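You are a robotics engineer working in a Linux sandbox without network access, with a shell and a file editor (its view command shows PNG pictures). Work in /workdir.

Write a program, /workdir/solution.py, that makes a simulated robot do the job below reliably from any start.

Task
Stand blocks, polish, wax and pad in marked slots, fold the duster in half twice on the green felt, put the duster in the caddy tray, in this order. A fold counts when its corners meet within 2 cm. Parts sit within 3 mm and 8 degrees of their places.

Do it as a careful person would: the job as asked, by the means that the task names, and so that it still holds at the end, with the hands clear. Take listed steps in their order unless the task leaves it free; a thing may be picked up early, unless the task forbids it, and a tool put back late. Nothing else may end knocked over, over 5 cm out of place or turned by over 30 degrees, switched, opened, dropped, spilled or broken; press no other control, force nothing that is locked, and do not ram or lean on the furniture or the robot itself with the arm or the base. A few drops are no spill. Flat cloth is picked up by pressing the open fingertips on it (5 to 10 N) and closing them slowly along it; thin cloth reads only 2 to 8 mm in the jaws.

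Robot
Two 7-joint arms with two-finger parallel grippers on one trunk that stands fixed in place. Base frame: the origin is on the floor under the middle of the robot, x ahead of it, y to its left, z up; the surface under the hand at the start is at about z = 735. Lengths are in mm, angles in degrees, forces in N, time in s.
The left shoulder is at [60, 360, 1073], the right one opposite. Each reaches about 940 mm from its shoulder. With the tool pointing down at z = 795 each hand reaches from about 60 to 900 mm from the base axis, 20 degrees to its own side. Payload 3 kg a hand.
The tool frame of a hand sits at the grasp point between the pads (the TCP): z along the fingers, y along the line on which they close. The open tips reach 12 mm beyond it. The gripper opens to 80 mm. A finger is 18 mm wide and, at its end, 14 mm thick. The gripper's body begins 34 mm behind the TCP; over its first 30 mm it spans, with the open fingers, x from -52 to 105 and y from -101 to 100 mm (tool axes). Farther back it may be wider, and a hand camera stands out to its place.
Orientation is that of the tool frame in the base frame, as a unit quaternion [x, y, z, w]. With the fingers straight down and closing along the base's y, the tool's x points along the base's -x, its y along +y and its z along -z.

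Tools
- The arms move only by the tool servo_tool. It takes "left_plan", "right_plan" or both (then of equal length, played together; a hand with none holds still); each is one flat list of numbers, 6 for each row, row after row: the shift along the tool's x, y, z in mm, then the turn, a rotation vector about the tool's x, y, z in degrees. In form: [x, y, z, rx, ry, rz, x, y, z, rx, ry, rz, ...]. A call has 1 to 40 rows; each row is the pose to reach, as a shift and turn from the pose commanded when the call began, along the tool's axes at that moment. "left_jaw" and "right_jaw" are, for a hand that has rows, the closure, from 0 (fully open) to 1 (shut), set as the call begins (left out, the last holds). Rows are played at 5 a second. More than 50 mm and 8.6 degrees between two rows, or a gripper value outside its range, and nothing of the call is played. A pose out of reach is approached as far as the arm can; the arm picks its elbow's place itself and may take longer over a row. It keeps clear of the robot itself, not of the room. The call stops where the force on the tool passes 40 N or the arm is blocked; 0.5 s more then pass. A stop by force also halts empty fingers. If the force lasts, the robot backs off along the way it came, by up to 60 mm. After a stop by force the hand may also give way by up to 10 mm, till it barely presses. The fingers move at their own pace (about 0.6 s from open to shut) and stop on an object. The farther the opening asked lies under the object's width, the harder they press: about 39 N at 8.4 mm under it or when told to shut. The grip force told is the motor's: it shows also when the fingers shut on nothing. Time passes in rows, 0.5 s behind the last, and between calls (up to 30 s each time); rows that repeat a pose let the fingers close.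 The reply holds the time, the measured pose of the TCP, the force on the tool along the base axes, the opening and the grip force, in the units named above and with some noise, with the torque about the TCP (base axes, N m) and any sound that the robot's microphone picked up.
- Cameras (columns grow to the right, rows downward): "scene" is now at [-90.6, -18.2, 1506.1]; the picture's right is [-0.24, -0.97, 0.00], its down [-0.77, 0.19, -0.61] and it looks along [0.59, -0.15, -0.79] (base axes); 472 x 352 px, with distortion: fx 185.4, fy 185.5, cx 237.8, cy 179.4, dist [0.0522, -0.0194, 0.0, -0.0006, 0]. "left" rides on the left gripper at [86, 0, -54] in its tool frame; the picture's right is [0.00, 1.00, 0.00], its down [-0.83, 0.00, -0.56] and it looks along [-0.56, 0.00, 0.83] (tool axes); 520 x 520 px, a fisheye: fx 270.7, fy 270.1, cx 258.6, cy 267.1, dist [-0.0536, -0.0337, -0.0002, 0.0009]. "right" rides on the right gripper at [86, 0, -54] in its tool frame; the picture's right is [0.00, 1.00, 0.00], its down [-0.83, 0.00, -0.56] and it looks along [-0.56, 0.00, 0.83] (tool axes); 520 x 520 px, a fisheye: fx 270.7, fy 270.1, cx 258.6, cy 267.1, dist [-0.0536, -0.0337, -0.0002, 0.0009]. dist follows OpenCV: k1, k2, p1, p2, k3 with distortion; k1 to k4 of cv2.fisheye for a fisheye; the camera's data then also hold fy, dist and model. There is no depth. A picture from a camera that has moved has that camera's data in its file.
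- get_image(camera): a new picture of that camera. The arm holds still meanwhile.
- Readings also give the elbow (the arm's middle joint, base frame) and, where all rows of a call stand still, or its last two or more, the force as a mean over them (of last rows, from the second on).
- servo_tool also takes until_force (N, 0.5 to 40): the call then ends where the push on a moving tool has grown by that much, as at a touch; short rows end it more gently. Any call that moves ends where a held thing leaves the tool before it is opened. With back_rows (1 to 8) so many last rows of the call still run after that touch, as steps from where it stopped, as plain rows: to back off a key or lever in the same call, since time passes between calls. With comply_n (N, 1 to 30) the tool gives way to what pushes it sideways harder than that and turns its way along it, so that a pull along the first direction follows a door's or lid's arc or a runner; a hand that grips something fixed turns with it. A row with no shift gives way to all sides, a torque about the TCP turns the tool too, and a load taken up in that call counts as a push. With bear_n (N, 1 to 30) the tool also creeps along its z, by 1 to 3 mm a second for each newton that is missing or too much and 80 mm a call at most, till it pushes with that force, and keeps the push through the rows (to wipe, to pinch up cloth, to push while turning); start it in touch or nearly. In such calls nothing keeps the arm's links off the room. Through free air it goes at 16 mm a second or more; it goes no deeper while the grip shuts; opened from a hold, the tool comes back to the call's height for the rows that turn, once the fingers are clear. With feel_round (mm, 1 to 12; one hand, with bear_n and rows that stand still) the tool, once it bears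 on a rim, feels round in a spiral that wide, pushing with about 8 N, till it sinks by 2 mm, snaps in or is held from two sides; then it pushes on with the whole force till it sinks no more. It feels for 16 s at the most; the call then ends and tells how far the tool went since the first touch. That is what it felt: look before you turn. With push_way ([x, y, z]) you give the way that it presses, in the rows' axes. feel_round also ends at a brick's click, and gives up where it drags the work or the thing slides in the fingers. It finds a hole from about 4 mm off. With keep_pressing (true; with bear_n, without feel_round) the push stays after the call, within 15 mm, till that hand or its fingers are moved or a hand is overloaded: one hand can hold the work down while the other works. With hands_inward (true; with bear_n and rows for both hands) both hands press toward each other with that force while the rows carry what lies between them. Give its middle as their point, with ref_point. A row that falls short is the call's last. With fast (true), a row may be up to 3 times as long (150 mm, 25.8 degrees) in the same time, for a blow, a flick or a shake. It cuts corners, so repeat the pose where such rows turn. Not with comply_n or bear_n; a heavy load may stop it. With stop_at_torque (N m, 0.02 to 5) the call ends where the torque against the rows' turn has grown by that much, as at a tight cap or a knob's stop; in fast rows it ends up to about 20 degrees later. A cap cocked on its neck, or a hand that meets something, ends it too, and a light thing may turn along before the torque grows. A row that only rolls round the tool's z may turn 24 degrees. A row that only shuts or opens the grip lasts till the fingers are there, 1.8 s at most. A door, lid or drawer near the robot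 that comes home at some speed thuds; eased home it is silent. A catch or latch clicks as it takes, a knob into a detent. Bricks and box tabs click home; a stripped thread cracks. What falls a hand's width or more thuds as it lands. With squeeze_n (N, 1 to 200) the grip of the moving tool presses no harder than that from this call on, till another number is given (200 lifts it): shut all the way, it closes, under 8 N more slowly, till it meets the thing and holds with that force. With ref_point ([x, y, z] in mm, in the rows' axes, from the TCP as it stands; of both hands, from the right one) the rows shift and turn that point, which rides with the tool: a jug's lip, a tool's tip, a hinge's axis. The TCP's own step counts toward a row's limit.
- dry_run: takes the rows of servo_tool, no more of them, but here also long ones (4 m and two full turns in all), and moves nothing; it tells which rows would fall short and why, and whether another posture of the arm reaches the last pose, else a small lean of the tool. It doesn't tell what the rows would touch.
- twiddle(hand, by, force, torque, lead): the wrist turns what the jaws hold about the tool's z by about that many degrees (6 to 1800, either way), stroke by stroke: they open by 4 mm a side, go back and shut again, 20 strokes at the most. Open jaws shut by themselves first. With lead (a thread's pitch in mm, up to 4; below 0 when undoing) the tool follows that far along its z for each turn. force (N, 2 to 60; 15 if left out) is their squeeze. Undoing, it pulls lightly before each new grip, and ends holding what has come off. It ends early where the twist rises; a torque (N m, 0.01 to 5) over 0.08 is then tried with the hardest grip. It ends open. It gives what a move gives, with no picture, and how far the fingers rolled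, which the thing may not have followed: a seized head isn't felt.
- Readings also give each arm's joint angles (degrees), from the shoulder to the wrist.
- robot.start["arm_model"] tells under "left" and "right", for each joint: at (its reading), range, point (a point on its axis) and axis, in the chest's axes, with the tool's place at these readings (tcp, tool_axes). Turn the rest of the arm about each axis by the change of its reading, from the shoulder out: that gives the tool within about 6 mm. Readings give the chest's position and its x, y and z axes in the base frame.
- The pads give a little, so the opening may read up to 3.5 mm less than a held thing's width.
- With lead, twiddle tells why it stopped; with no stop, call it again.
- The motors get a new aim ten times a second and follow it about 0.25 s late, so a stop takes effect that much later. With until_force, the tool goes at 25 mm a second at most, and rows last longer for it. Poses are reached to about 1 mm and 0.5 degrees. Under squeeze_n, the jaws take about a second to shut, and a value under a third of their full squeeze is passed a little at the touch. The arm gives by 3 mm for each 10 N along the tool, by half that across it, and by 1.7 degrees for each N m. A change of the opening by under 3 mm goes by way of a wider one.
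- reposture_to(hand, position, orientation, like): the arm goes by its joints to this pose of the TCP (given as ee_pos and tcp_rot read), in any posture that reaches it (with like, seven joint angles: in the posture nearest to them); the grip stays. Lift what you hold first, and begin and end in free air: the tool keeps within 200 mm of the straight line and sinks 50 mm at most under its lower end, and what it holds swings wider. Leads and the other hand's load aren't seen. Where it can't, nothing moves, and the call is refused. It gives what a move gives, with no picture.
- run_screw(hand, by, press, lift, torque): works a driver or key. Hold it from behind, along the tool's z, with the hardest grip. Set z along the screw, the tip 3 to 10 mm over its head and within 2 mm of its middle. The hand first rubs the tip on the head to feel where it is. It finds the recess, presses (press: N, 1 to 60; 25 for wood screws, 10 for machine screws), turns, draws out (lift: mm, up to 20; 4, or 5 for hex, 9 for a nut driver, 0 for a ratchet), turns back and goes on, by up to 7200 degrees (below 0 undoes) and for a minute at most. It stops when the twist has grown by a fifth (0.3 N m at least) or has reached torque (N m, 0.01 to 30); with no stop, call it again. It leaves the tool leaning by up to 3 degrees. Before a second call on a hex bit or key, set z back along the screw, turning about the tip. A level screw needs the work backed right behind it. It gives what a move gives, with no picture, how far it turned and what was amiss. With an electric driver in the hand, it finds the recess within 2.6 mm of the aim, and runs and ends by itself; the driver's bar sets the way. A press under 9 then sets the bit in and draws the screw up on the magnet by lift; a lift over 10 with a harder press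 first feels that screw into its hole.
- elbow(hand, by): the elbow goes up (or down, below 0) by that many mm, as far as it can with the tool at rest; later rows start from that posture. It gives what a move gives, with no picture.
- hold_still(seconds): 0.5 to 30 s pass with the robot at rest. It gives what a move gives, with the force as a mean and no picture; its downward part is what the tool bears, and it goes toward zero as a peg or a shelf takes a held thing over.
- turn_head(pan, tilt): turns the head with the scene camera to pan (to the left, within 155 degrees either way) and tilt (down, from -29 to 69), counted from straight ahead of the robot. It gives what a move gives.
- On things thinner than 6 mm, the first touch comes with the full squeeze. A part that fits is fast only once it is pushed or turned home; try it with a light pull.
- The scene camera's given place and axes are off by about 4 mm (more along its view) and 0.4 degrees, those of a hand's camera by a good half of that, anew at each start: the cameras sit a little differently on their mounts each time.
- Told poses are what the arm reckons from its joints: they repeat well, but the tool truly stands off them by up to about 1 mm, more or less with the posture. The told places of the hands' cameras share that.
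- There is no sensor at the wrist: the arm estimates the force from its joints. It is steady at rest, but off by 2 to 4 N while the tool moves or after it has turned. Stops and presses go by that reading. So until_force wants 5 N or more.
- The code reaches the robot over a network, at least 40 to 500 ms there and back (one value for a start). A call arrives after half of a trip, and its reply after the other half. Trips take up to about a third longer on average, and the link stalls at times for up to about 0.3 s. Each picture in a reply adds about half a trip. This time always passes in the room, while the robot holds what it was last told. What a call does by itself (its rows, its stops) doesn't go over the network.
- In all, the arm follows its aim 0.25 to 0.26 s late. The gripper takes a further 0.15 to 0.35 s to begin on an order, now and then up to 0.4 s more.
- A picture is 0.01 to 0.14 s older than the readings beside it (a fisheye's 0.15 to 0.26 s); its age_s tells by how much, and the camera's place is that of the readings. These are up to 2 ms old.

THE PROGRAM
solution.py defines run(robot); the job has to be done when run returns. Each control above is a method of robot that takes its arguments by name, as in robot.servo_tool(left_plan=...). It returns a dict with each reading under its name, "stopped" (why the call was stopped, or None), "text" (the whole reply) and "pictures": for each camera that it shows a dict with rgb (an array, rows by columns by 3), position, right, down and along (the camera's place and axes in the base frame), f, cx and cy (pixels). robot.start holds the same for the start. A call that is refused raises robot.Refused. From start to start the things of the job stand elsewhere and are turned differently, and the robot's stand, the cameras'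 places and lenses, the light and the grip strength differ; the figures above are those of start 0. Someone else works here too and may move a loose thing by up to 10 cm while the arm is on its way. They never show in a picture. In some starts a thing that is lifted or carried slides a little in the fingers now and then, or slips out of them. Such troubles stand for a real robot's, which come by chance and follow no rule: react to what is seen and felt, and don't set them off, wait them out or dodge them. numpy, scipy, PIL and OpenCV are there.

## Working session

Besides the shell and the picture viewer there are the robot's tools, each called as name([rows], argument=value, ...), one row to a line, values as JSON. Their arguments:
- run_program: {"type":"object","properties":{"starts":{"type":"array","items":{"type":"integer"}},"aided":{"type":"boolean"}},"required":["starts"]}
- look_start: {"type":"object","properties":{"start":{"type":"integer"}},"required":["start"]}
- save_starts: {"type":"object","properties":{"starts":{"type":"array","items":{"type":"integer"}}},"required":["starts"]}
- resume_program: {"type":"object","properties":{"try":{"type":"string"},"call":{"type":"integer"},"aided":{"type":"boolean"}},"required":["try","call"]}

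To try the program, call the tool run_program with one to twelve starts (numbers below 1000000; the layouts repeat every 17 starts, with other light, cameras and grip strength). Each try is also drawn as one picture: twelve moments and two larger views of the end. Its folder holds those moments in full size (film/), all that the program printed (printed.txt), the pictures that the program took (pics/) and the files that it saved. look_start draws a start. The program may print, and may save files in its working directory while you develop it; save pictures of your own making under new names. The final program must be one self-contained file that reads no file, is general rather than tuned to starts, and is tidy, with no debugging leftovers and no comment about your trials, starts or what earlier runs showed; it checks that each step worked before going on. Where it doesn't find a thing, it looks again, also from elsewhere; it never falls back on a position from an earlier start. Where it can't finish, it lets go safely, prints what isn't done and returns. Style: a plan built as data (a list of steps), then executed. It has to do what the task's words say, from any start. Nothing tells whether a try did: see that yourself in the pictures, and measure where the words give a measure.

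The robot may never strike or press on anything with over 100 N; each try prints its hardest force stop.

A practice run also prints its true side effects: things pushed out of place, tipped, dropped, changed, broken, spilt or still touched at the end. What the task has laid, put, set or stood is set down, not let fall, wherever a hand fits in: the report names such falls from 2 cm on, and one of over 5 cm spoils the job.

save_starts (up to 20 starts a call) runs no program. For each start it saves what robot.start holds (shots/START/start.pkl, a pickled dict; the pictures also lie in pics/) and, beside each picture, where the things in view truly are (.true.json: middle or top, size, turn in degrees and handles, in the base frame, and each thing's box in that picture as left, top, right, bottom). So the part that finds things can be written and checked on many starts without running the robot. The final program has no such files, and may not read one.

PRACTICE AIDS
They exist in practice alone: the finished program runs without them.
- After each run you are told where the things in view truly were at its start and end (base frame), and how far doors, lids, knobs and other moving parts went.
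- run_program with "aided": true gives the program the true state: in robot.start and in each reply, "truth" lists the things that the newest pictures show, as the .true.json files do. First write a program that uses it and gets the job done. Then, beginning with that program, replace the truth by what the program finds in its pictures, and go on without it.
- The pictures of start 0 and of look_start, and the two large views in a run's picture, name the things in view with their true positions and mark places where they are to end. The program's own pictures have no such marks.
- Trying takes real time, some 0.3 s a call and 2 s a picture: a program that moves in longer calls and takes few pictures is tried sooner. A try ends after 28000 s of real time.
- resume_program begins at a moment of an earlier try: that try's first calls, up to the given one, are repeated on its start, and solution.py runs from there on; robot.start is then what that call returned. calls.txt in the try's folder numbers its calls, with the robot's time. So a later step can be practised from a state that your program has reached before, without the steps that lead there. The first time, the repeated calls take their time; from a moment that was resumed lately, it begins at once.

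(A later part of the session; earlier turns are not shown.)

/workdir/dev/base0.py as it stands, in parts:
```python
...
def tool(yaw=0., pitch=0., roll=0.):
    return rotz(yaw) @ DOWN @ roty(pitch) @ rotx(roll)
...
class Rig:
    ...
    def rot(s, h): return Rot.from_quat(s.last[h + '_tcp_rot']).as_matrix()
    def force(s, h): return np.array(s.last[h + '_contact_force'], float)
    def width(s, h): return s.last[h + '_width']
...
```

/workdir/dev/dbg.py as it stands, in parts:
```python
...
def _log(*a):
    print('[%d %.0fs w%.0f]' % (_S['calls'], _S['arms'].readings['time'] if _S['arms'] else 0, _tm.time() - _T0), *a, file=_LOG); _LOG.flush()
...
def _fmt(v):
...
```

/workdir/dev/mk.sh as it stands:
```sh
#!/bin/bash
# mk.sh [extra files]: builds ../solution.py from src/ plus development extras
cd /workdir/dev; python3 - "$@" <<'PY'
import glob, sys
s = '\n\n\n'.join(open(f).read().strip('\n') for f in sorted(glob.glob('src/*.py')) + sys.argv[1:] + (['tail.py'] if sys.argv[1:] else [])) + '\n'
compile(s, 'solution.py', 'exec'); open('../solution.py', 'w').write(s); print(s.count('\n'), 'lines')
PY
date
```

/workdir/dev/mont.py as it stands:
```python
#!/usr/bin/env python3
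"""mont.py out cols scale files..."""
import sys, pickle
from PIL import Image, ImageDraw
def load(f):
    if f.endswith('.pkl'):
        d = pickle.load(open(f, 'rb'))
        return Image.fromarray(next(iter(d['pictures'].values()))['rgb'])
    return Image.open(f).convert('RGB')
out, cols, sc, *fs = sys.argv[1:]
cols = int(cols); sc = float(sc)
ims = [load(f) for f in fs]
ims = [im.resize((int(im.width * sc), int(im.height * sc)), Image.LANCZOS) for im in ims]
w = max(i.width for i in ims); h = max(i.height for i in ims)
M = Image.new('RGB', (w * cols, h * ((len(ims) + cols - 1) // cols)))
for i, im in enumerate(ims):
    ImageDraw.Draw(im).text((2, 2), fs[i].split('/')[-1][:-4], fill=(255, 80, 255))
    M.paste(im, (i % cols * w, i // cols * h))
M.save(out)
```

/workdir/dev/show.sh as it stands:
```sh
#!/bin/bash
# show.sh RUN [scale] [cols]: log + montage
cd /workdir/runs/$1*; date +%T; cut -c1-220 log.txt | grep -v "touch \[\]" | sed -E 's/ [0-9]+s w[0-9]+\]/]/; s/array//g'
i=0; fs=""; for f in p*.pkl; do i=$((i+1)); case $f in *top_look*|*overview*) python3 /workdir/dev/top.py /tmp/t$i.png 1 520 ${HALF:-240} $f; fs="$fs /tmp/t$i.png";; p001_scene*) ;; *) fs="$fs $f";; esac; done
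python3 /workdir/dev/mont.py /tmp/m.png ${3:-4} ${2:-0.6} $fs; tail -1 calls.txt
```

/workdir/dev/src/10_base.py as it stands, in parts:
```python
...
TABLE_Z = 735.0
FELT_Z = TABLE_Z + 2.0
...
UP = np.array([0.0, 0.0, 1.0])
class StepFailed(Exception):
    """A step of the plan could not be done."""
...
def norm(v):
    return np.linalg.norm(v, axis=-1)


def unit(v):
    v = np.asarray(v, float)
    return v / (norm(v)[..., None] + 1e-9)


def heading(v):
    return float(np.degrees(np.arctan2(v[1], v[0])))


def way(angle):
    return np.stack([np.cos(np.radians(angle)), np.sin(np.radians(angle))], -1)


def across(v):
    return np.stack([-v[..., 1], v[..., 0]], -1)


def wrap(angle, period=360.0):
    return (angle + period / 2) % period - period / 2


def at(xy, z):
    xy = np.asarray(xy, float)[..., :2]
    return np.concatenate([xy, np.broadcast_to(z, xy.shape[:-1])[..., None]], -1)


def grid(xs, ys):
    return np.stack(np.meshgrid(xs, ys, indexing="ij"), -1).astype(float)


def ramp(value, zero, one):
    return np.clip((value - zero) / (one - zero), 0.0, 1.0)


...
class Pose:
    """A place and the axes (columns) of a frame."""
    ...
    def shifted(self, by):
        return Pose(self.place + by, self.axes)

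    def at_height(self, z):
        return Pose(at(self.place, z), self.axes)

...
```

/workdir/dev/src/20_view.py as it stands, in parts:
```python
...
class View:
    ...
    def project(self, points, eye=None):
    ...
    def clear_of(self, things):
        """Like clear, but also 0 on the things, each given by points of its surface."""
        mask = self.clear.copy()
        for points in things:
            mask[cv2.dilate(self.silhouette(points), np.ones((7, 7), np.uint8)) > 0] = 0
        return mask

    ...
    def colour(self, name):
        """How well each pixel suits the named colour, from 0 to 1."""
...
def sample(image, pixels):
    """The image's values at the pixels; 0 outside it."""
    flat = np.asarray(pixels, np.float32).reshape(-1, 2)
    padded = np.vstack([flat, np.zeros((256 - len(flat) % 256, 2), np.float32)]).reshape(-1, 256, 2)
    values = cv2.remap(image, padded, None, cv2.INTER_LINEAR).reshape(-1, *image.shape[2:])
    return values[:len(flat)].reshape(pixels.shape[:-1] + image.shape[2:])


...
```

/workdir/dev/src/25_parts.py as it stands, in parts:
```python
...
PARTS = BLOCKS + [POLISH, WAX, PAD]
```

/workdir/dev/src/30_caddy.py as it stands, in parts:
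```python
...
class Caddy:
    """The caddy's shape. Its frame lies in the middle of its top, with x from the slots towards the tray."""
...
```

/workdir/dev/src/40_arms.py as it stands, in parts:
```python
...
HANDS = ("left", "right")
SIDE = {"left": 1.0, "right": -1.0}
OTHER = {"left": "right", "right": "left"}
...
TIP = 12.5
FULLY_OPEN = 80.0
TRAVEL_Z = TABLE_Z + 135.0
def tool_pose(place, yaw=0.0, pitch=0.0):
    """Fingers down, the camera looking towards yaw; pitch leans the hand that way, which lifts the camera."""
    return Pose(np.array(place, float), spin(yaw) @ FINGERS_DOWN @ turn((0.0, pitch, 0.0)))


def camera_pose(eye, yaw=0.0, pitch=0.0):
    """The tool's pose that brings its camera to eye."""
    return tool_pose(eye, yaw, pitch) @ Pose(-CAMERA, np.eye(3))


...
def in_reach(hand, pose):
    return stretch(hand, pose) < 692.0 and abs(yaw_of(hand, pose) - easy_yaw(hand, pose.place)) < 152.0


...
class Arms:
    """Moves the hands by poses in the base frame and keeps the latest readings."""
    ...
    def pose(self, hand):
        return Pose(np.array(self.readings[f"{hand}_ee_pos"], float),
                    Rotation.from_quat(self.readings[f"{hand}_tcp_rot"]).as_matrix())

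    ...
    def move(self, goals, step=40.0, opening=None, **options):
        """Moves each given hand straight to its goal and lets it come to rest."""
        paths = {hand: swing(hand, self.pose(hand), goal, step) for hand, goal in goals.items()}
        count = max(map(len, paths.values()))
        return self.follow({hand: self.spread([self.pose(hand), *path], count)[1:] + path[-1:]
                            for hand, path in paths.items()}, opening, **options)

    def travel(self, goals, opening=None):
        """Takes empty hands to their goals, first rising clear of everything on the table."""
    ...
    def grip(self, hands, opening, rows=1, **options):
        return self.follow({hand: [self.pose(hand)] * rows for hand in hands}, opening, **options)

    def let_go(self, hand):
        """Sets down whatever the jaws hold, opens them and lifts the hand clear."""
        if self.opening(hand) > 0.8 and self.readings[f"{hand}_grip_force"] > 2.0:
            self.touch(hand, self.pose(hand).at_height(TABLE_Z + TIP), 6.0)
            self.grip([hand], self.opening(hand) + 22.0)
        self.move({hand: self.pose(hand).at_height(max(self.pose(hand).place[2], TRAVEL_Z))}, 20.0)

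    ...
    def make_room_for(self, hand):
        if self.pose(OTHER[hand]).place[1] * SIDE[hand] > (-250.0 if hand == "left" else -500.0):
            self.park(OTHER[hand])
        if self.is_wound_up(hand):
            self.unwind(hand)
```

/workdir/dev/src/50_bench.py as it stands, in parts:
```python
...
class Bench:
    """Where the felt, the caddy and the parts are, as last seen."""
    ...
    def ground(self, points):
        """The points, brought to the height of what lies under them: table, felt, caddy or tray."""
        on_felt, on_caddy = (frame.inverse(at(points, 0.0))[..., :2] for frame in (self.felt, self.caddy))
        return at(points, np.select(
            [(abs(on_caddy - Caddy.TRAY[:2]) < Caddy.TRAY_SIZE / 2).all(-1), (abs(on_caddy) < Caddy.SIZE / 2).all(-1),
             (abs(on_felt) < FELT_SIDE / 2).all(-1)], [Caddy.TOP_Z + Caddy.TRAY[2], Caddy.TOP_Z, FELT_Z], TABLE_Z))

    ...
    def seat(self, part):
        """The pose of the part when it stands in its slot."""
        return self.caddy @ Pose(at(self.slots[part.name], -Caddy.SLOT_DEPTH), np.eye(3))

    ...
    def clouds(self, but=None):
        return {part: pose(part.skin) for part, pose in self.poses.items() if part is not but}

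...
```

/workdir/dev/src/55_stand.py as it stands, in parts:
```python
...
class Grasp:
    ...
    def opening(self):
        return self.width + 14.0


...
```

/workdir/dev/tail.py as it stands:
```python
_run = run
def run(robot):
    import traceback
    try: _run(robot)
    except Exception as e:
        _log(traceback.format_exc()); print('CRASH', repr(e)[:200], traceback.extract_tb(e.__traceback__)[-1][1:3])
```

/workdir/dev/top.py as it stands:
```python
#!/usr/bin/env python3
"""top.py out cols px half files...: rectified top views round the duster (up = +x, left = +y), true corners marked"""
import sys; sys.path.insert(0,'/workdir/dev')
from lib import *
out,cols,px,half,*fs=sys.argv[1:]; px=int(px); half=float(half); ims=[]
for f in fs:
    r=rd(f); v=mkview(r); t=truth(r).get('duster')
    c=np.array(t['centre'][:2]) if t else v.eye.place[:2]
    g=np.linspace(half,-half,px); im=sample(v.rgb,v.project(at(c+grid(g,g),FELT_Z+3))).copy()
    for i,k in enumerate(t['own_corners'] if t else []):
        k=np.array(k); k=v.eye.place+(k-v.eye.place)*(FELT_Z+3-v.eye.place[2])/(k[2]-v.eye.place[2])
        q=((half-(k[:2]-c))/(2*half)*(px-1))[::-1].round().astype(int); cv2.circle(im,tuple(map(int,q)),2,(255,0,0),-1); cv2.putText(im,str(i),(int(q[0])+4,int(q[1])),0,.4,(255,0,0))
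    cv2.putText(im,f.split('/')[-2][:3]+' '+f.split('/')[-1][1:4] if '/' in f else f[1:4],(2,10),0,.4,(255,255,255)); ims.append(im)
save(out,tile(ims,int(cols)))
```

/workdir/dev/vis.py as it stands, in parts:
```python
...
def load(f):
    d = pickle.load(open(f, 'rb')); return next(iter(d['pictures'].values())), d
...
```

View /tmp/m.png

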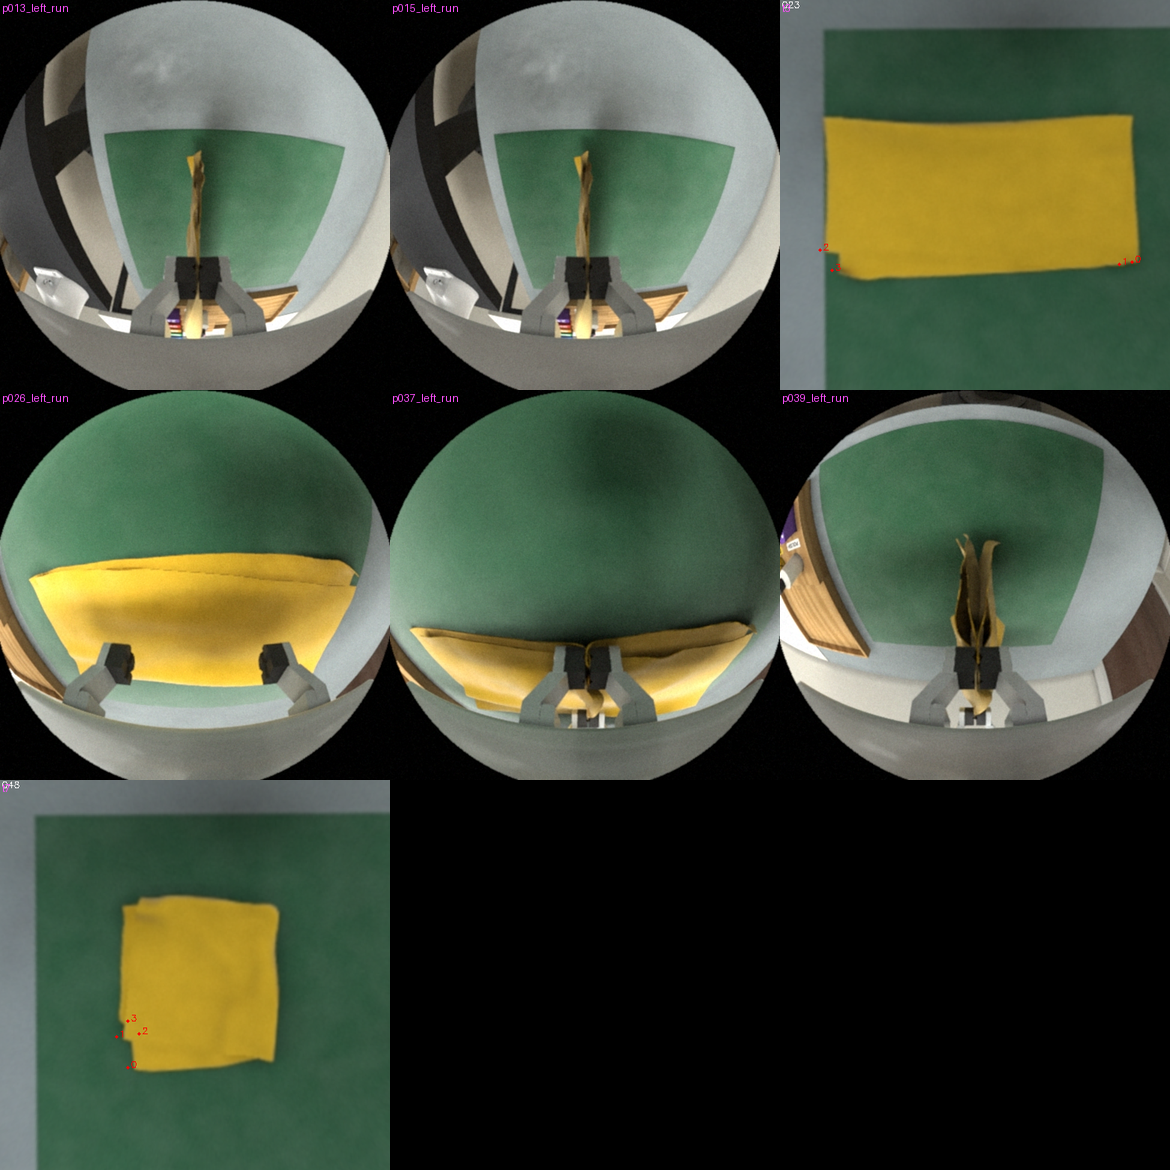

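```bash
cd /workdir; cat dev/src/30_caddy.py | head -40; grep -n "^[A-Z]* = \|^class \|    def " dev/src/25_parts.py; for r in 026 027 028 030 031 032; do echo == $r; grep -h "dist\|fold2\|sweep\|pinch" runs/$r*/log.txt | cut -c1-170 | sed -E 's/ [0-9]+s w[0-9]+\]/]/; s/array//g' | tail -5; done; python3 - <<'E'
import json,glob
for s in range(17):
    for f in glob.glob(f'/workdir/shots/{s}/pics/*scene.true.json'):
        T=json.load(open(f)); T=T if isinstance(T,list) else T.get('things',T)
        d=[t for t in T if t['name']=='duster'][0]; fe=[t for t in T if 'felt' in t['name']]
        print(s,d['centre'],d['top_z'],d['lies_open'],[list(map(int,c)) for c in d['own_corners']],fe and fe[0].get('centre'))
E
```

```text
# ---------------------------------------------------------------- the caddy

class Caddy:
    """The caddy's shape. Its frame lies in the middle of its top, with x from the slots towards the tray."""
    SIZE = np.array([396.0, 240.0])
    TOP_Z = TABLE_Z + 34.0
    SLOT_DEPTH = 26.0
    SLOT_SIZE = np.array([51.1, 21.1])
    SLOTS = [np.array([-150.5, y]) for y in (94.0, 47.0, 0.0, -47.0, -94.0)]
    HOLES = [(np.array([-71.4, y]), radius) for y, radius in ((78.0, 18.5), (0.0, 22.5), (-78.0, 20.5))]
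    LABELS = ([(slot - (37.0, 0.0), np.array([15.0, 40.7])) for slot in SLOTS]
              + [(hole - (34.0, 0.0), np.array([15.7, 50.6])) for hole, _ in HOLES])
    TRAY = np.array([84.0, 0.0, -28.0])
    TRAY_SIZE = np.array([216.0, 228.0])
    RIMS = np.vstack([rectangle_edges(slot, size, 3.0) for slot, size in zip(SLOTS, itertools.repeat(SLOT_SIZE))]
                     + [circle_edge(*hole) for hole in HOLES])
    EDGES = np.vstack([RIMS] + [rectangle_edges(*label) + (0, 0, 0.6, 0, 0, 0) for label in LABELS])

    @classmethod
    def pattern(cls, points):
        off = (abs(points) - cls.SIZE / 2).max(-1)
        plan = 1.0 * (off < 0) - 1.0 * ((off >= 0) & (off < 20))
        for middle, size in cls.LABELS + [(slot, cls.SLOT_SIZE) for slot in cls.SLOTS]:
            plan[(abs(points - middle) < size / 2).all(-1)] = -1.0
        for middle, radius in cls.HOLES:
            plan[norm(points - middle) < radius] = -1.0
        return plan

    @classmethod
    def find(cls, views):
        """The caddy's rough pose, or None."""
        def lit_wood(view):
            value = view.hsv[2]
            lit = ramp(value / (cv2.blur(value, (41, 41)) + 1e-3), 0.6, 0.85)
            return (2 * view.colour("wood") * lit - 1).astype(np.float32)

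        pose, score = match_plan(views, cls.TOP_Z, lit_wood, cls.pattern, range(-180, 180, 3))
        return pose if score > 0.25 else None

    @classmethod
3:class Part:
16:    def outline(self, eye):
20:    def hint(self, view, spots):
24:    def paint_match(self, view, pose, clear, shifts=np.zeros((1, 3))):
37:    def likeness(self, views, clears, pose, shifts=np.zeros((1, 3))):
50:    def fit(self, views, clears, pose, sigma, frame=np.eye(3), reaches=(6, 4, 2.5), pivot=0.0):
55:        def moved(change):
59:        def sighting(view, clear, change):
68:    def settle(self, views, clears, spot, rests, span=12.0):
81:    def lean(self, views, clears, pose):
93:    def agreement(self, views, clears, pose):
100:    def search(self, views, clears, spots, rests):
113:class Block(Part):
119:    def __init__(self, colour):
133:    def outline(self, eye):
142:    def shows_print(self, view, pose):
149:class Round(Part):
152:    def __init__(self, name, grip_height, bevel, profile):
169:    def outline(self, eye):
170:        def faces_eye(points, normal):
192:class Bottle(Round):
196:    def hint(self, view, spots):
203:class Tin(Round):
206:    def hint(self, view, spots):
207:        def yellow(points):
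217:BLOCKS = [Block(colour) for colour in ("purple", "red", "orange", "green", "blue")]
218:POLISH = Bottle("polish", 64.0, 0.0, [(18, 70, "white"), (10, 78, "white"), (10, 94, "black"), (0, 94, "black")])
219:WAX = Tin("wax", 44.0, 0.6, [(22, 48.5, "yellow"), (22, 53.5, "white|black"), (0, 53.5, "white|black")])
220:PAD = Round("pad", 46.0, 0.45, [(20, 52, "pink"), (13, 53, "pink"), (13, 56, "black"), (2, 56, "black"),
222:PARTS = BLOCKS + [POLISH, WAX, PAD]
== 026
[8] pinch 40 [753.6 752.5] [5.6 9.8] [(([  2.1,  -0.8, 753.5]), 1.8, 36.7), (([ -1.3,   0.2, 752.9]), 0.0, 28.6)]
[17] pinch 55 [752.8] [8.7] [(([ -1.3,   0.1, 753. ]), 6.2, 4.9)]
[20] dist {'10': 38, '20': 61, '21': 38, '30': 68, '31': 80, '32': 70}
[30] fold2 open 0.26 top 765.0 [[452, -44, 738], [477, -22, 738], [482, 1, 742], [483, -77, 737]]
[30] dist {'10': 33, '20': 54, '21': 23, '30': 45, '31': 55, '32': 78}
== 027
[28] pinch 36 [751.6] [16.7] [(([  1.3,   1.1, 751.6]), 2.0, 36.8)]
[46] pinch 36 [750.4] [8.7] [(([  1.3,   0.5, 750.7]), 10.8, 24.7)]
[64] pinch 36 [751.1] [6.7] [(([  1. ,  -0.1, 750.8]), 2.0, 36.8)]
[82] pinch 36 [750.8] [8.] [(([  1. ,   0.5, 750.8]), 1.6, 36.9)]
[97] dist {'10': 56, '20': 255, '21': 212, '30': 260, '31': 227, '32': 54}
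== 028
[11] sweep 750.6 [510.1 -80.  750.8] 2.4 36.8
[30] sweep 750.8 [ 486.  -184.8  750.7] 3.6 6.7
[51] sweep 751.9 [488.4  -0.1 752.1] 2.8 36.9
[60] dist {'10': 30, '20': 255, '21': 226, '30': 223, '31': 195, '32': 38}
== 030
[23] pinch 54 [752.9 753.1] [ 7.2 11. ] [(([  1.7,  -1.3, 752.9]), 10.0, 37.2), (([ -1.2,   0.4, 753.3]), 6.6, 15.6)]
[26] dist {'10': 86, '20': 86, '21': 51, '30': 84, '31': 69, '32': 20}
[35] fold2 open 0.27 top 773.0 [[468, -109, 738], [495, -2, 739], [477, -5, 739], [465, -61, 738]]
[35] dist {'10': 110, '20': 104, '21': 18, '30': 48, '31': 66, '32': 57}
== 031
[12] pinch 72 [751.] [7.9] [(([  0.4,   1.5, 751. ]), 2.2, 36.9)]
[26] dist {'10': 49, '20': 30, '21': 45, '30': 47, '31': 24, '32': 28}
[35] fold2 open 0.26 top 763.0 [[454, -46, 743], [481, -12, 746], [508, -36, 749], [492, -2, 738]]
[35] dist {'10': 43, '20': 55, '21': 36, '30': 58, '31': 16, '32': 39}
== 032
[8] sweep [(([488.6,  34.2, 753.5]), 1.8, 37.4), (([593.9,  34.6, 751.5]), 7.6, 21.4)]
[22] fold2 open 0.28 top 771.0 [[467, -229, 741], [465, -214, 742], [472, -199, 753], [576, -54, 746]]
[22] dist {'10': 15, '20': 32, '21': 19, '30': 206, '31': 194, '32': 178}
0 [707.0, 128.0, 750.0] 791.0 0.29 [[655, 195, 736], [723, 233, 741], [724, 43, 736], [643, 49, 736]] None
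1 [753.0, 128.0, 753.0] 800.0 0.25 [[717, 229, 738], [801, 218, 747], [753, 29, 736], [654, 111, 736]] None
2 [803.0, 161.0, 752.0] 795.0 0.28 [[732, 242, 736], [822, 262, 744], [817, 65, 736], [710, 168, 741]] None
3 [754.0, 56.0, 752.0] 797.0 0.26 [[688, 139, 739], [772, 150, 736], [756, -31, 736], [670, 10, 738]] None
4 [670.0, 109.0, 751.0] 801.0 0.24 [[597, 180, 740], [685, 197, 736], [668, 49, 736], [594, 55, 738]] None
5 [731.0, 172.0, 750.0] 790.0 0.26 [[668, 201, 736], [706, 272, 741], [779, 92, 736], [670, 134, 736]] None
6 [750.0, 211.0, 751.0] 794.0 0.26 [[669, 294, 736], [746, 308, 741], [794, 108, 736], [662, 193, 741]] None
7 [738.0, 213.0, 750.0] 788.0 0.25 [[668, 256, 736], [725, 310, 736], [766, 134, 736], [676, 130, 736]] None
8 [772.0, 54.0, 752.0] 801.0 0.26 [[701, 139, 745], [786, 149, 736], [788, -40, 736], [682, 38, 736]] None
9 [753.0, 173.0, 750.0] 792.0 0.26 [[685, 246, 736], [768, 266, 741], [788, 73, 736], [672, 134, 737]] None
10 [687.0, 145.0, 752.0] 794.0 0.25 [[641, 222, 737], [730, 231, 743], [677, 57, 736], [599, 133, 736]] None
11 [684.0, 224.0, 752.0] 799.0 0.26 [[620, 305, 736], [704, 322, 746], [693, 132, 736], [584, 206, 736]] None
12 [718.0, 95.0, 751.0] 804.0 0.28 [[634, 149, 744], [710, 194, 738], [763, 4, 736], [652, 46, 737]] None
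13 [732.0, 153.0, 752.0] 794.0 0.26 [[671, 233, 740], [758, 247, 742], [738, 58, 736], [642, 115, 738]] None
14 [742.0, 107.0, 752.0] 796.0 0.25 [[686, 206, 736], [779, 202, 737], [726, 40, 736], [668, 76, 738]] None
15 [692.0, 169.0, 750.0] 792.0 0.26 [[606, 228, 736], [686, 266, 745], [724, 94, 736], [624, 100, 738]] None
16 [809.0, 203.0, 751.0] 796.0 0.27 [[741, 285, 736], [826, 294, 739], [827, 120, 736], [710, 168, 737]] None
```

```bash
cd /workdir/dev; cat > src/60_outline.py <<'E'
# ---------------------------------------------------------------- seeing the duster

DUSTER_SIDE = 300.0


@dataclass
class Corner:
    tip: np.ndarray
    inward: np.ndarray
    angle: float
    sharpness: float  # 1 where two straight edges meet in a point

    @property
    def likeness(self):
        """How much it looks like one of the cloth's own corners, from 0 to 1."""
        return self.sharpness * ramp(self.angle, 135, 100) * ramp(self.angle, -10, 80)

    def inside(self, depth):
        return self.tip + self.inward * depth


class Outline:
    """The duster's outline on the table, from pictures taken above it."""
    CELL = 2.0

    def __init__(self, views, spots, hidden_by=()):
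        self.origin = spots[0, 0, :2]
        yellow, seen = np.ones(spots.shape[:2]), np.zeros(spots.shape[:2], bool)
        for view in views:
            pixels = view.project(spots)
            clear = sample(view.clear_of(hidden_by), pixels) > 0.9
            yellow = np.where(clear, np.minimum(yellow, sample(view.colour("yellow"), pixels)), yellow)
            seen |= clear
        patches, _ = ndimage.label(ndimage.binary_opening(seen & (yellow > 0.5), iterations=1))
        sizes = np.bincount(patches.ravel(), minlength=2)[1:]
        self.mask = ndimage.binary_fill_holes(patches == 1 + sizes.argmax())
        self.points = spots[self.mask][:, :2]
        self.share = len(self.points) * (self.CELL / DUSTER_SIDE) ** 2
        self.is_whole = self.share > 0.1 and (ndimage.binary_dilation(self.mask, iterations=2) & ~seen).sum() < 25

    @cached_property
    def rim(self):
        """Points round the outline, anticlockwise and 2 mm apart."""
        contours, _ = cv2.findContours(self.mask.astype(np.uint8), cv2.RETR_EXTERNAL, cv2.CHAIN_APPROX_NONE)
        rim = ndimage.gaussian_filter1d(self.origin + contours[0][:, 0, ::-1] * self.CELL, 1.0, axis=0, mode="wrap")
        along = np.r_[0.0, np.cumsum(norm(np.diff(rim, axis=0)))]
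        return np.column_stack([np.interp(np.arange(0, along[-1], 2.0), along, coordinate) for coordinate in rim.T])

    def depth(self, points):
        """How far inside the outline the points lie; below 0 outside it."""
        inside, outside = (ndimage.distance_transform_edt(mask) for mask in (self.mask, ~self.mask))
        cells = (np.asarray(points)[..., :2] - self.origin) / self.CELL
        return sample((inside - outside).astype(np.float32), cells[..., ::-1]) * self.CELL

    @cached_property
    def corners(self):
        def arms(near, far):
            return [unit(np.roll(self.rim, side * far, 0) - np.roll(self.rim, side * near, 0)) for side in (-1, 1)]

        def angles(ahead, behind):
            return np.degrees(np.arctan2((across(ahead) * behind).sum(1), (ahead * behind).sum(1))) % 360

        close, wide, flanks = angles(*arms(0, 7)), angles(*arms(0, 20)), angles(*arms(5, 22))
        pointed = close + wide
        inward = unit(across(np.subtract(*arms(0, 16))))
        tips = np.flatnonzero((pointed == ndimage.minimum_filter1d(pointed, 25, mode="wrap")) & (pointed < 295))
        return [Corner(self.rim[i], inward[i], wide[i], ramp(abs(wrap(close[i] - flanks[i])), 90, 20)) for i in tips]
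E
cat > src/65_duster.py <<'E'
# ---------------------------------------------------------------- handling the duster

def hand_pair(middle, z, gap, axis=-90.0, pitches=(0.0, 0.0)):
    """Both tools back to back on a line that runs from the left one towards axis, their jaws closing across it."""
    return {hand: tool_pose(at(middle[:2] - SIDE[hand] * gap / 2 * way(axis), z), axis + 90 - 90 * SIDE[hand], pitch)
            for hand, pitch in zip(HANDS, pitches)}


class Folder:
    """Spreads the duster on the felt, folds it and puts it away."""
    NIP = 1.0  # the opening at which the jaws hold cloth without crushing it

    def __init__(self, arms, bench):
        self.arms, self.bench = arms, bench
        self.ridge = None  # where the cloth was last let go

    def spot(self, x, y):
        return self.bench.felt((x, y, 0.0))[:2]

    def look(self):
        """The duster's outline, seen from further places while it isn't seen whole."""
        arms, bench, views = self.arms, self.bench, []
        spots = bench.ground(bench.felt.place[:2] + grid(np.arange(-300, 400, 2), np.arange(-520, 460, 2))) + 2 * UP
        for hand, eye in (("right", (-20, 20, 340)), ("left", (40, 230, 330)), ("right", (-20, -260, 330))):
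            other = tool_pose((420, 470 * SIDE[OTHER[hand]] - 80, TABLE_Z + 250))
            arms.travel({hand: bench.felt @ camera_pose(eye, 0, 18), OTHER[hand]: other}, FULLY_OPEN)
            arms.grip([hand], None)
            views.append(arms.look(hand))
            outline = Outline(views, spots, bench.clouds().values())
            if outline.is_whole and norm(outline.points.mean(0) - self.spot(*eye[:2])) < 260:
                break
        if outline.share < 0.1:
            raise StepFailed("the duster is nowhere to be seen")
        return outline

    def holds(self, hand):
        return self.arms.readings[f"{hand}_grip_force"] > 2.0

    def hovering(self, tool, gap):
        """The tool's pose with the fingertips that far over the ground."""
        tips = tool(np.array([(x, y, TIP) for x in (-9, 9) for y in (-14, 14)]))
        return tool.shifted((gap + (self.bench.ground(tips) - tips)[:, 2].max()) * UP)

    def pinch(self, tools, opening):
        """Presses the open fingertips on the cloth and closes them bit by bit. Tells whether all hands hold it."""
        arms = self.arms
        arms.travel({hand: tool.at_height(TRAVEL_Z) for hand, tool in tools.items()}, opening)
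        arms.move({hand: self.hovering(tool, 30.0) for hand, tool in tools.items()}, 30.0, squeeze_n=200)
        arms.move({hand: self.hovering(tool, 6.0) for hand, tool in tools.items()}, 12.0)
        arms.grip(tools, None, 4, bear_n=7.0)
        for width in np.linspace(opening, 6.0, int(opening / 11) + 1)[1:]:
            arms.grip(tools, width, bear_n=7.0)
        arms.grip(tools, self.NIP, 2, bear_n=7.0)
        return all(map(self.holds, tools))

    def hands_line(self):
        """The middle between the hands, how far they are apart and the heading from the left to the right one."""
        left, right = (self.arms.pose(hand).place for hand in HANDS)
        return (left + right) / 2, norm(right - left), heading(right - left)

    def tauten(self, widest, pitches=(0.0, 0.0)):
        """Draws the hands apart till the cloth pulls on them."""
        middle, _, axis = self.hands_line()
        self.arms.move(hand_pair(middle, middle[2], widest, axis, pitches), 2.5, until_force=5.0)
        gap = self.hands_line()[1] - 5.0
        self.arms.move(hand_pair(middle, middle[2], gap, axis, pitches))
        return gap

    def lay(self, tools_at, drop):
        """Lays hanging cloth down by drawing it along. tools_at(distance, z) gives the poses that far on."""
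        arms = self.arms
        for distance, height, step in ((0, drop - 7, 15), (45, drop - 37, 10), (drop - 5, 19, 12)):
            arms.move(tools_at(distance, FELT_Z + height), step)
        hands = tools_at(drop, FELT_Z)
        self.ridge = np.array([tool.place[:2] for tool in hands.values()])
        arms.grip(hands, 20.0, 2)
        arms.move(tools_at(drop + 30, FELT_Z + 38), 8.0)
        arms.move(tools_at(drop + 30, TRAVEL_Z), 25.0)

    def draw_out(self, outline):
        """Lifts the duster by a corner with the left hand and lays it across the felt."""
        corner = max((c for c in outline.corners if in_reach("left", tool_pose(at(c.inside(28), TABLE_Z)))),
                     key=lambda c: c.likeness - c.tip[0] / 300)
        self.arms.make_room_for("left")
        if not self.pinch({"left": tool_pose(at(corner.inside(28), 0.0), wrap(heading(corner.inward), 180))}, 50.0):
            return

        def tools_at(distance, z):
            return {"left": tool_pose(at(self.spot(-70, 310 - distance), z))}

        self.arms.move({"left": self.arms.pose("left").at_height(FELT_Z + 200)}, 20.0)
        self.arms.move(tools_at(0, FELT_Z + 420), 25.0)
        self.lay(tools_at, 385.0)

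    def take_corners(self, first, second, depth=28.0):
        a, b = sorted((first.inside(depth), second.inside(depth)), key=lambda point: -point[1])
        return self.pinch(hand_pair((a + b) / 2, 0.0, norm(b - a), heading(b - a)), 50.0)

    def stretch_and_lay(self, drop, start):
        arms = self.arms
        middle, gap, axis = self.hands_line()
        arms.move(hand_pair(middle, FELT_Z + drop / 2, gap, axis), 15.0)
        arms.move(hand_pair(self.spot(start, 20), FELT_Z + drop + 35, gap), 20.0)
        gap = self.tauten(420.0)
        self.lay(lambda distance, z: hand_pair(self.spot(start + distance, 20), z, gap), drop)
E
cat > x_c.py <<'E'
# cloth experiment helpers
def D(): return _S['truth']['duster']
def OC(): return np.array(D()['own_corners'],float)
def dl(tag):
    if 'duster' not in _S['truth']: return
    d=D(); c=OC(); _log(tag,'open',d['lies_open'],'top',d['top_z'],str(c.astype(int).tolist()).replace(' ',''),' '.join('%d%d:%d'%(j,i,norm(c[i]-c[j])) for i in range(4) for j in range(i)))
def F(arms,h): return np.array(arms.readings[h+'_contact_force'])
def jaws(arms,hs=HANDS): return [(arms.opening(h),arms.readings[h+'_grip_force']) for h in hs]
def setup(robot,felt=(514,-106)):
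    arms=Arms(robot); b=Bench(arms); _S['arms']=arms
    b.felt=Pose(at(felt,FELT_Z),np.eye(3)); b.caddy=Pose(at(np.add(felt,(28,-330)),Caddy.TOP_Z),np.eye(3))
    b.slots=dict(zip([p.name for p in PARTS],Caddy.SLOTS+[h for h,_ in Caddy.HOLES])); b.poses={p:b.seat(p) for p in PARTS}
    return arms,b,Folder(arms,b)
_flook=Folder.look
def overview(self,*a,**k):
    o=_flook(self,*a,**k); dl('look %.2f'%o.share); return o
Folder.look=overview
def _t2(name,after):
    f=getattr(Folder,name)
    def g(self,*a,**k):
        r=f(self,*a,**k); _log(name,_fmt(r),after(self,*a)); return r
    setattr(Folder,name,g)
_t2('pinch',lambda s,t,*a:(jaws(s.arms,t),[s.arms.pose(h).place.round() for h in t]))
_t2('tauten',lambda s,*a:(jaws(s.arms),[F(s.arms,h) for h in HANDS]))
E
cat > x_e.py <<'E'
def run(robot):
    arms,b,f=setup(robot)
    o=f.look(); f.draw_out(o)
    for i in range(3):
        o=f.look(); _log([(c.tip.round(),int(c.angle),round(float(c.likeness),2)) for c in o.corners])
        def merit(p):
            a,c=p; d=norm(a.tip-c.tip)
            onridge=sum(norm(f.ridge-k.tip).min()<70 for k in p)
            straight=ramp(abs(o.depth(np.linspace(a.tip,c.tip,20))).mean(),20,4)
            return a.likeness+c.likeness+straight+2*ramp(d,120,290)-(d>330)*.7-2*(onridge==2)-5*(d<170)
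        p=max(itertools.combinations(o.corners,2),key=merit)
        if f.take_corners(*p): f.stretch_and_lay(280,-150)
        else: arms.grip(HANDS,40)
    f.look()
E
sed -i 's/\*top_look\*|\*overview\*/*_look.pkl/' show.sh; ./mk.sh dbg.py x_c.py x_e.py
```

```text
1710 lines
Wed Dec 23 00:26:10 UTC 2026
```

resume_program(try="010_start1", call=209, aided=true)

```text
start 1: the program ran to its end; ended at 656 s after 93 calls; force stops 0; side effects: none; picture: runs/034_start1/film.png
truly, at the start (base frame, mm): purple sanding block middle [453.0, 259.0, 765.0], turned 79.0 degrees; red sanding block middle [464.0, 142.0, 765.0], turned 8.0 degrees; orange sanding block middle [413.0, -77.0, 767.0], turned -95.0 degrees; green sanding block middle [396.0, 45.0, 767.0], turned -146.0 degrees; blue sanding block middle [422.0, -21.0, 767.0], turned 113.0 degrees; polish bottle middle [375.0, 228.0, 782.0], turned 15.0 degrees; wax tin middle [539.0, 147.0, 762.0], turned 169.0 degrees; buffing pad middle [395.0, 139.0, 773.0], turned -69.0 degrees; duster middle [753.0, 128.0, 753.0], its own corners [[717.0, 229.0, 738.0], [801.0, 218.0, 747.0], [753.0, 29.0, 736.0], [654.0, 111.0, 736.0]], 25% lying open; green felt top [514.0, -106.0, 737.0], turned 90.0 degrees; caddy tray top [626.0, -436.0, 741.0], turned -90.0 degrees; finishing caddy middle [542.0, -436.0, 752.0], turned -90.0 degrees
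truly, at the end (base frame, mm): purple sanding block middle [392.0, -342.0, 773.0], turned 90.0 degrees; red sanding block middle [392.0, -389.0, 773.0], turned -90.0 degrees; orange sanding block middle [392.0, -436.0, 773.0], turned -90.0 degrees; green sanding block middle [392.0, -483.0, 773.0], turned -90.0 degrees; blue sanding block middle [392.0, -530.0, 773.0], turned 90.0 degrees; polish bottle middle [471.0, -358.0, 790.0], turned 12.0 degrees; wax tin middle [471.0, -436.0, 770.0], turned 169.0 degrees; buffing pad middle [472.0, -514.0, 781.0], turned -77.0 degrees; duster middle [607.0, -65.0, 745.0], its own corners [[505.0, -5.0, 738.0], [606.0, 2.0, 748.0], [490.0, -102.0, 738.0], [633.0, -241.0, 741.0]], 41% lying open; green felt top [514.0, -106.0, 737.0], turned 90.0 degrees; caddy tray top [626.0, -436.0, 741.0], turned -90.0 degrees; finishing caddy middle [542.0, -436.0, 752.0], turned -90.0 degrees
truly, parts that move: door lever turns from 0 (shut) to 40 (open) degrees: -0 at the start, -0 to -0 on the way, -0 at the end
```

```bash
cd /workdir; HALF=260 dev/show.sh 034 0.7 3
```

```text
00:38:55
[6] look 0.23 open 0.25 top 800.0 [[717,229,738],[801,218,747],[753,29,736],[654,111,736]] 01:85 02:203 12:195 03:133 13:182 23:128
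[15] pinch True ([(6.0, 5.3)], [([686., 113., 749.])])
[27] look 0.34 open 0.36 top 776.0 [[473,3,738],[460,122,738],[427,-22,740],[422,-206,738]] 01:119 02:52 12:147 03:215 13:330 23:184
[27] [(([ 439., -236.]), 61, 0.8), (([458., 112.]), 98, 0.94), (([375.,  57.]), 103, 0.9)]
[35]    stop: stopped in row 1 (right hand): the held thing left the tool ['stopped in row 1 (right hand): the held thing left the tool; the commanded pose is now the measured one'] (([401.2,  46.7, 751.3]
[36] pinch True ([(8.0, 34.1), (2.6, 36.8)], [([402.,  47., 751.]), ([ 446., -208.,  751.])])
[40] tauten 300.40 ([(7.6, 33.3), (2.4, 36.9)], [([-0.5, -2.1, -1.3]), ([ 3.3,  1.9, -1.1])])
[49] look 0.42 open 0.43 top 771.0 [[520,-14,750],[590,67,738],[502,-136,738],[637,-225,749]] 01:107 02:123 12:221 03:241 13:295 23:162
[49] [(([ 505., -142.]), 90, 0.97), (([ 648., -237.]), 83, 0.46), (([674.,  68.]), 109, 0.73), (([591.,  68.]), 92, 0.5), (([521., -19.]), 101, 0.97)]
[57]    stop: stopped in row 1 (left hand): the held thing left the tool ['stopped in row 1 (left hand): the held thing left the tool; the commanded pose is now the measured one'] (([655. ,  48.2, 750.9]),
[58] pinch True ([(2.4, 36.4), (11.0, 29.8)], [([656.,  48., 751.]), ([ 532., -134.,  750.])])
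[62] tauten 264.40 ([(2.4, 36.4), (10.8, 29.2)], [([-1.5,  0.4, -1.6]), ([-0.8,  1.8,  3.3])])
[71] look 0.43 open 0.45 top 769.0 [[636,-29,738],[565,47,738],[653,-221,759],[442,-125,738]] 01:104 02:193 12:282 03:216 13:211 23:232
[71] [(([ 444., -136.]), 88, 0.89), (([ 661., -223.]), 65, 0.84), (([647.,  66.]), 103, 0.9), (([565.,  42.]), 92, 0.92)]
[79]    stop: stopped in row 1 (left hand): the held thing left the tool ['stopped in row 1 (left hand): the held thing left the tool; the commanded pose is now the measured one'] (([641.5,  37.9, 750.6]),
[80] pinch True ([(2.4, 37.5), (2.2, 35.1)], [([642.,  38., 750.]), ([ 472., -128.,  752.])])
[84] tauten 270.31 ([(2.4, 37.2), (2.0, 35.0)], [([ 1.2, -0.9,  0.5]), ([0.5, 2.2, 0.8])])
[93] look 0.40 open 0.41 top 766.0 [[505,-5,738],[606,2,748],[490,-102,738],[633,-241,741]] 01:101 02:98 12:156 03:268 13:244 23:199
302 656.1 s get_image
```

View /tmp/m.png

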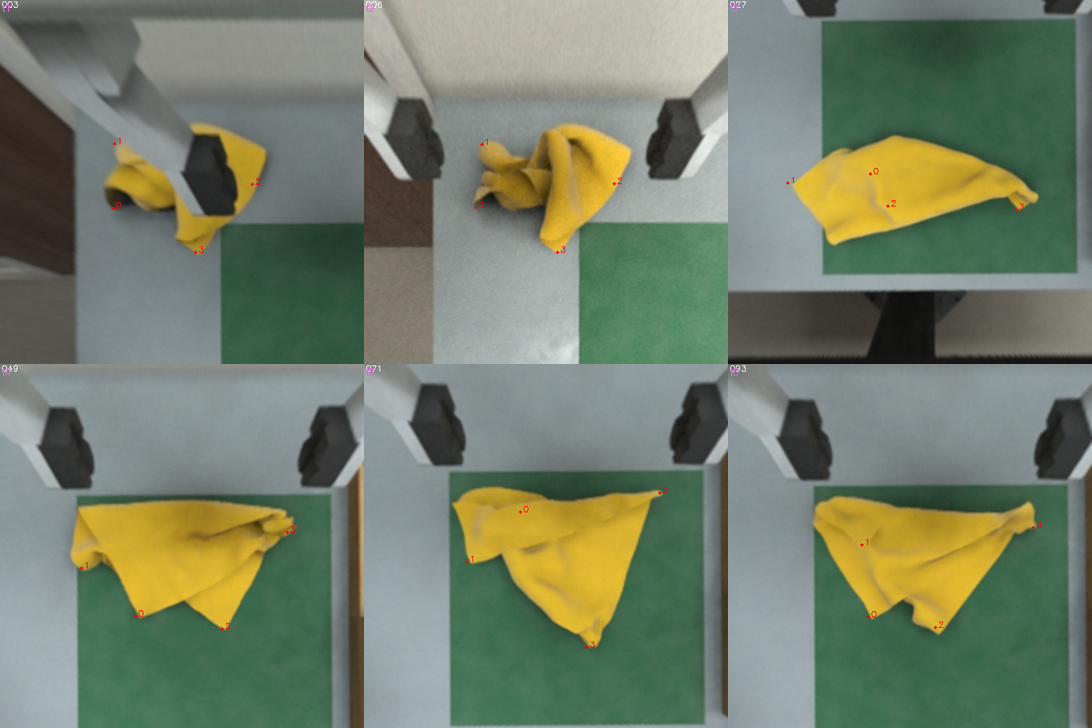

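```bash
cd /workdir/dev; cat > x_e.py <<'E'
def run(robot):
    arms,b,f=setup(robot); h='left'
    print('t0',_tm.strftime('%T'))
    for w in (9,4,9,3,9,2.5,9,2,9,1.7,9,1.3):
        arms.grip([h],w); _log('empty',w,jaws(arms,[h]))
    two=robot.start['time']>570; _log(robot.start['time'])
    tool=tool_pose((500 if two else 440,-60,0),0); tools={h:tool}
    arms.travel({h:tool.at_height(TRAVEL_Z),'right':tool_pose((420,-500,1000))},44)
    arms.move({h:f.hovering(tool,30)},30,squeeze_n=200); arms.move({h:f.hovering(tool,6)},12); arms.grip(tools,None,4,bear_n=7)
    for w in (33,22,14,9): arms.grip(tools,w,bear_n=7); _log(w,jaws(arms,[h]))
    arms.look(h)
    for w in (4,2.6,2,1.7):
        arms.grip(tools,w); _log(w,jaws(arms,[h])); arms.grip(tools,None,3); _log(w,jaws(arms,[h]))
        if arms.readings[h+'_grip_force']>6: break
    arms.move({h:f.hovering(tool,40)},15); _log(jaws(arms,[h])); arms.look(h); dl('up')
    arms.move({h:f.hovering(tool,4)},15); arms.grip(tools,None,4,bear_n=5)
    for w in (14,25,36,46): arms.grip(tools,w,bear_n=5)
    arms.move({h:f.hovering(tool,50)},15); arms.look(h); dl('down')
    print('t1',_tm.strftime('%T'))
E
./mk.sh dbg.py x_c.py x_e.py
```

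```text
1715 lines
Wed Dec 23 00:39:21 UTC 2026
```

resume_program(try="022_start1", call=262, aided=true)

```text
start 1: the program ran to its end; ended at 605 s after 39 calls; force stops 0; side effects: none; picture: runs/035_start1/film.png
truly, at the start (base frame, mm): purple sanding block middle [453.0, 259.0, 765.0], turned 79.0 degrees; red sanding block middle [464.0, 142.0, 765.0], turned 8.0 degrees; orange sanding block middle [413.0, -77.0, 767.0], turned -95.0 degrees; green sanding block middle [396.0, 45.0, 767.0], turned -146.0 degrees; blue sanding block middle [422.0, -21.0, 767.0], turned 113.0 degrees; polish bottle middle [375.0, 228.0, 782.0], turned 15.0 degrees; wax tin middle [539.0, 147.0, 762.0], turned 169.0 degrees; buffing pad middle [395.0, 139.0, 773.0], turned -69.0 degrees; duster middle [753.0, 128.0, 753.0], its own corners [[717.0, 229.0, 738.0], [801.0, 218.0, 747.0], [753.0, 29.0, 736.0], [654.0, 111.0, 736.0]], 25% lying open; green felt top [514.0, -106.0, 737.0], turned 90.0 degrees; caddy tray top [626.0, -436.0, 741.0], turned -90.0 degrees; finishing caddy middle [542.0, -436.0, 752.0], turned -90.0 degrees
truly, at the end (base frame, mm): purple sanding block middle [392.0, -342.0, 773.0], turned 90.0 degrees; red sanding block middle [392.0, -389.0, 773.0], turned -90.0 degrees; orange sanding block middle [392.0, -436.0, 773.0], turned -90.0 degrees; green sanding block middle [392.0, -483.0, 773.0], turned -90.0 degrees; blue sanding block middle [392.0, -530.0, 773.0], turned 90.0 degrees; polish bottle middle [471.0, -358.0, 790.0], turned 12.0 degrees; wax tin middle [471.0, -436.0, 770.0], turned 169.0 degrees; buffing pad middle [472.0, -514.0, 781.0], turned -77.0 degrees; duster middle [545.0, -62.0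, 741.0], its own corners [[663.0, -197.0, 738.0], [397.0, -176.0, 742.0], [405.0, 64.0, 738.0], [642.0, 74.0, 748.0]], 80% lying open; green felt top [514.0, -106.0, 737.0], turned 90.0 degrees; caddy tray top [626.0, -436.0, 741.0], turned -90.0 degrees; finishing caddy middle [542.0, -436.0, 752.0], turned -90.0 degrees; blue work t-shirt middle [479.0, -848.0, 785.0], its own corners (two of the hem, then the upper outer ends) [[436.0, -947.0, 741.0], [455.0, -915.0, 740.0], [519.0, -945.0, 769.0], [505.0, -945.0, 743.0]], the middle of its top edge [501.0, -790.0, 818.0], 12% lying open; washing basket middle [485.0, -845.0, 777.0], turned -180.0 degrees
t0 00:39:41
t1 00:41:21
```

resume_program(try="033_start1", call=285, aided=true)

```text
start 1: the program ran to its end; ended at 656 s after 39 calls; force stops 0; side effects: none; picture: runs/036_start1/film.png
truly, at the start (base frame, mm): purple sanding block middle [453.0, 259.0, 765.0], turned 79.0 degrees; red sanding block middle [464.0, 142.0, 765.0], turned 8.0 degrees; orange sanding block middle [413.0, -77.0, 767.0], turned -95.0 degrees; green sanding block middle [396.0, 45.0, 767.0], turned -146.0 degrees; blue sanding block middle [422.0, -21.0, 767.0], turned 113.0 degrees; polish bottle middle [375.0, 228.0, 782.0], turned 15.0 degrees; wax tin middle [539.0, 147.0, 762.0], turned 169.0 degrees; buffing pad middle [395.0, 139.0, 773.0], turned -69.0 degrees; duster middle [753.0, 128.0, 753.0], its own corners [[717.0, 229.0, 738.0], [801.0, 218.0, 747.0], [753.0, 29.0, 736.0], [654.0, 111.0, 736.0]], 25% lying open; green felt top [514.0, -106.0, 737.0], turned 90.0 degrees; caddy tray top [626.0, -436.0, 741.0], turned -90.0 degrees; finishing caddy middle [542.0, -436.0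, 752.0], turned -90.0 degrees
truly, at the end (base frame, mm): purple sanding block middle [392.0, -342.0, 773.0], turned 90.0 degrees; red sanding block middle [392.0, -389.0, 773.0], turned -90.0 degrees; orange sanding block middle [392.0, -436.0, 773.0], turned -90.0 degrees; green sanding block middle [392.0, -483.0, 773.0], turned -90.0 degrees; blue sanding block middle [392.0, -530.0, 773.0], turned 90.0 degrees; polish bottle middle [471.0, -358.0, 790.0], turned 12.0 degrees; wax tin middle [471.0, -436.0, 770.0], turned 169.0 degrees; buffing pad middle [472.0, -514.0, 781.0], turned -77.0 degrees; duster middle [530.0, -76.0, 740.0], its own corners [[467.0, -228.0, 743.0], [455.0, -193.0, 743.0], [459.0, 52.0, 743.0], [459.0, 58.0, 750.0]], 50% lying open; green felt top [514.0, -106.0, 737.0], turned 90.0 degrees; caddy tray top [626.0, -436.0, 741.0], turned -90.0 degrees; finishing caddy middle [542.0, -436.0, 752.0], turned -90.0 degrees; blue work t-shirt middle [479.0, -848.0, 785.0], its own corners (two of the hem, then the upper outer ends) [[436.0, -947.0, 741.0], [455.0, -915.0, 740.0], [519.0, -945.0, 769.0], [505.0, -945.0, 743.0]], the middle of its top edge [501.0, -790.0, 818.0], 12% lying open; washing basket middle [485.0, -845.0, 777.0], turned -180.0 degrees
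t0 00:43:33
t1 00:45:03
```

```bash
cd /workdir; cut -c1-150 runs/035*/log.txt | sed -E 's/ [0-9]+s w[0-9]+\]/]/' | grep -v "empty 9"; tail -n +13 runs/036*/log.txt | cut -c1-150 | sed -E 's/ [0-9]+s w[0-9]+\]/]/'; python3 dev/mont.py /tmp/m.png 3 0.7 runs/035*/p*.pkl runs/036*/p*.pkl
```

```text
[2] empty 4 [(3.2, 0.1)]
[4] empty 3 [(2.4, 0.0)]
[6] empty 2.5 [(3.6, 0.1)]
[8] empty 2 [(1.8, 0.0)]
[10] empty 1.7 [(1.6, 0.0)]
[12] empty 1.3 [(0.0, 29.0)]
[12] 542.9
[17] 33 [(32.2, 1.4)]
[18] 22 [(21.8, 0.1)]
[19] 14 [(17.2, 0.1)]
[20] 9 [(8.6, 2.1)]
[22] 4 [(1.8, 33.2)]
[23] 4 [(3.4, 0.1)]
[24] 2.6 [(2.4, 1.3)]
[25] 2.6 [(2.4, 0.7)]
[26] 2 [(2.2, 2.4)]
[27] 2 [(2.2, 3.0)]
[28] 1.7 [(2.2, 3.0)]
[29] 1.7 [(2.2, 2.8)]
[30] [(2.2, 2.2)]
[31] up open 0.8 top 787.0 [[663,-197,738],[396,-176,742],[404,62,738],[641,74,748]] 01:267 02:366 12:238 03:272 13:350 23:237
[39] down open 0.8 top 762.0 [[663,-197,738],[397,-176,742],[405,64,738],[642,74,748]] 01:266 02:366 12:240 03:271 13:350 23:237
[12] 593.8
[17] 33 [(31.2, 1.6)]
[18] 22 [(21.6, 1.6)]
[19] 14 [(14.2, 1.6)]
[20] 9 [(8.0, 0.0)]
[22] 4 [(4.0, 0.0)]
[23] 4 [(4.0, 0.1)]
[24] 2.6 [(2.4, 2.8)]
[25] 2.6 [(2.4, 2.8)]
[26] 2 [(2.4, 2.8)]
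[27] 2 [(2.4, 2.7)]
[28] 1.7 [(2.4, 3.0)]
[29] 1.7 [(2.4, 2.8)]
[30] [(2.2, 2.6)]
[31] up open 0.5 top 785.0 [[467,-228,743],[453,-191,742],[454,42,744],[458,57,750]] 01:39 02:270 12:233 03:285 13:248 23:16
[39] down open 0.5 top 756.0 [[467,-228,743],[455,-193,743],[459,52,743],[459,58,750]] 01:37 02:280 12:245 03:286 13:251 23:9
```

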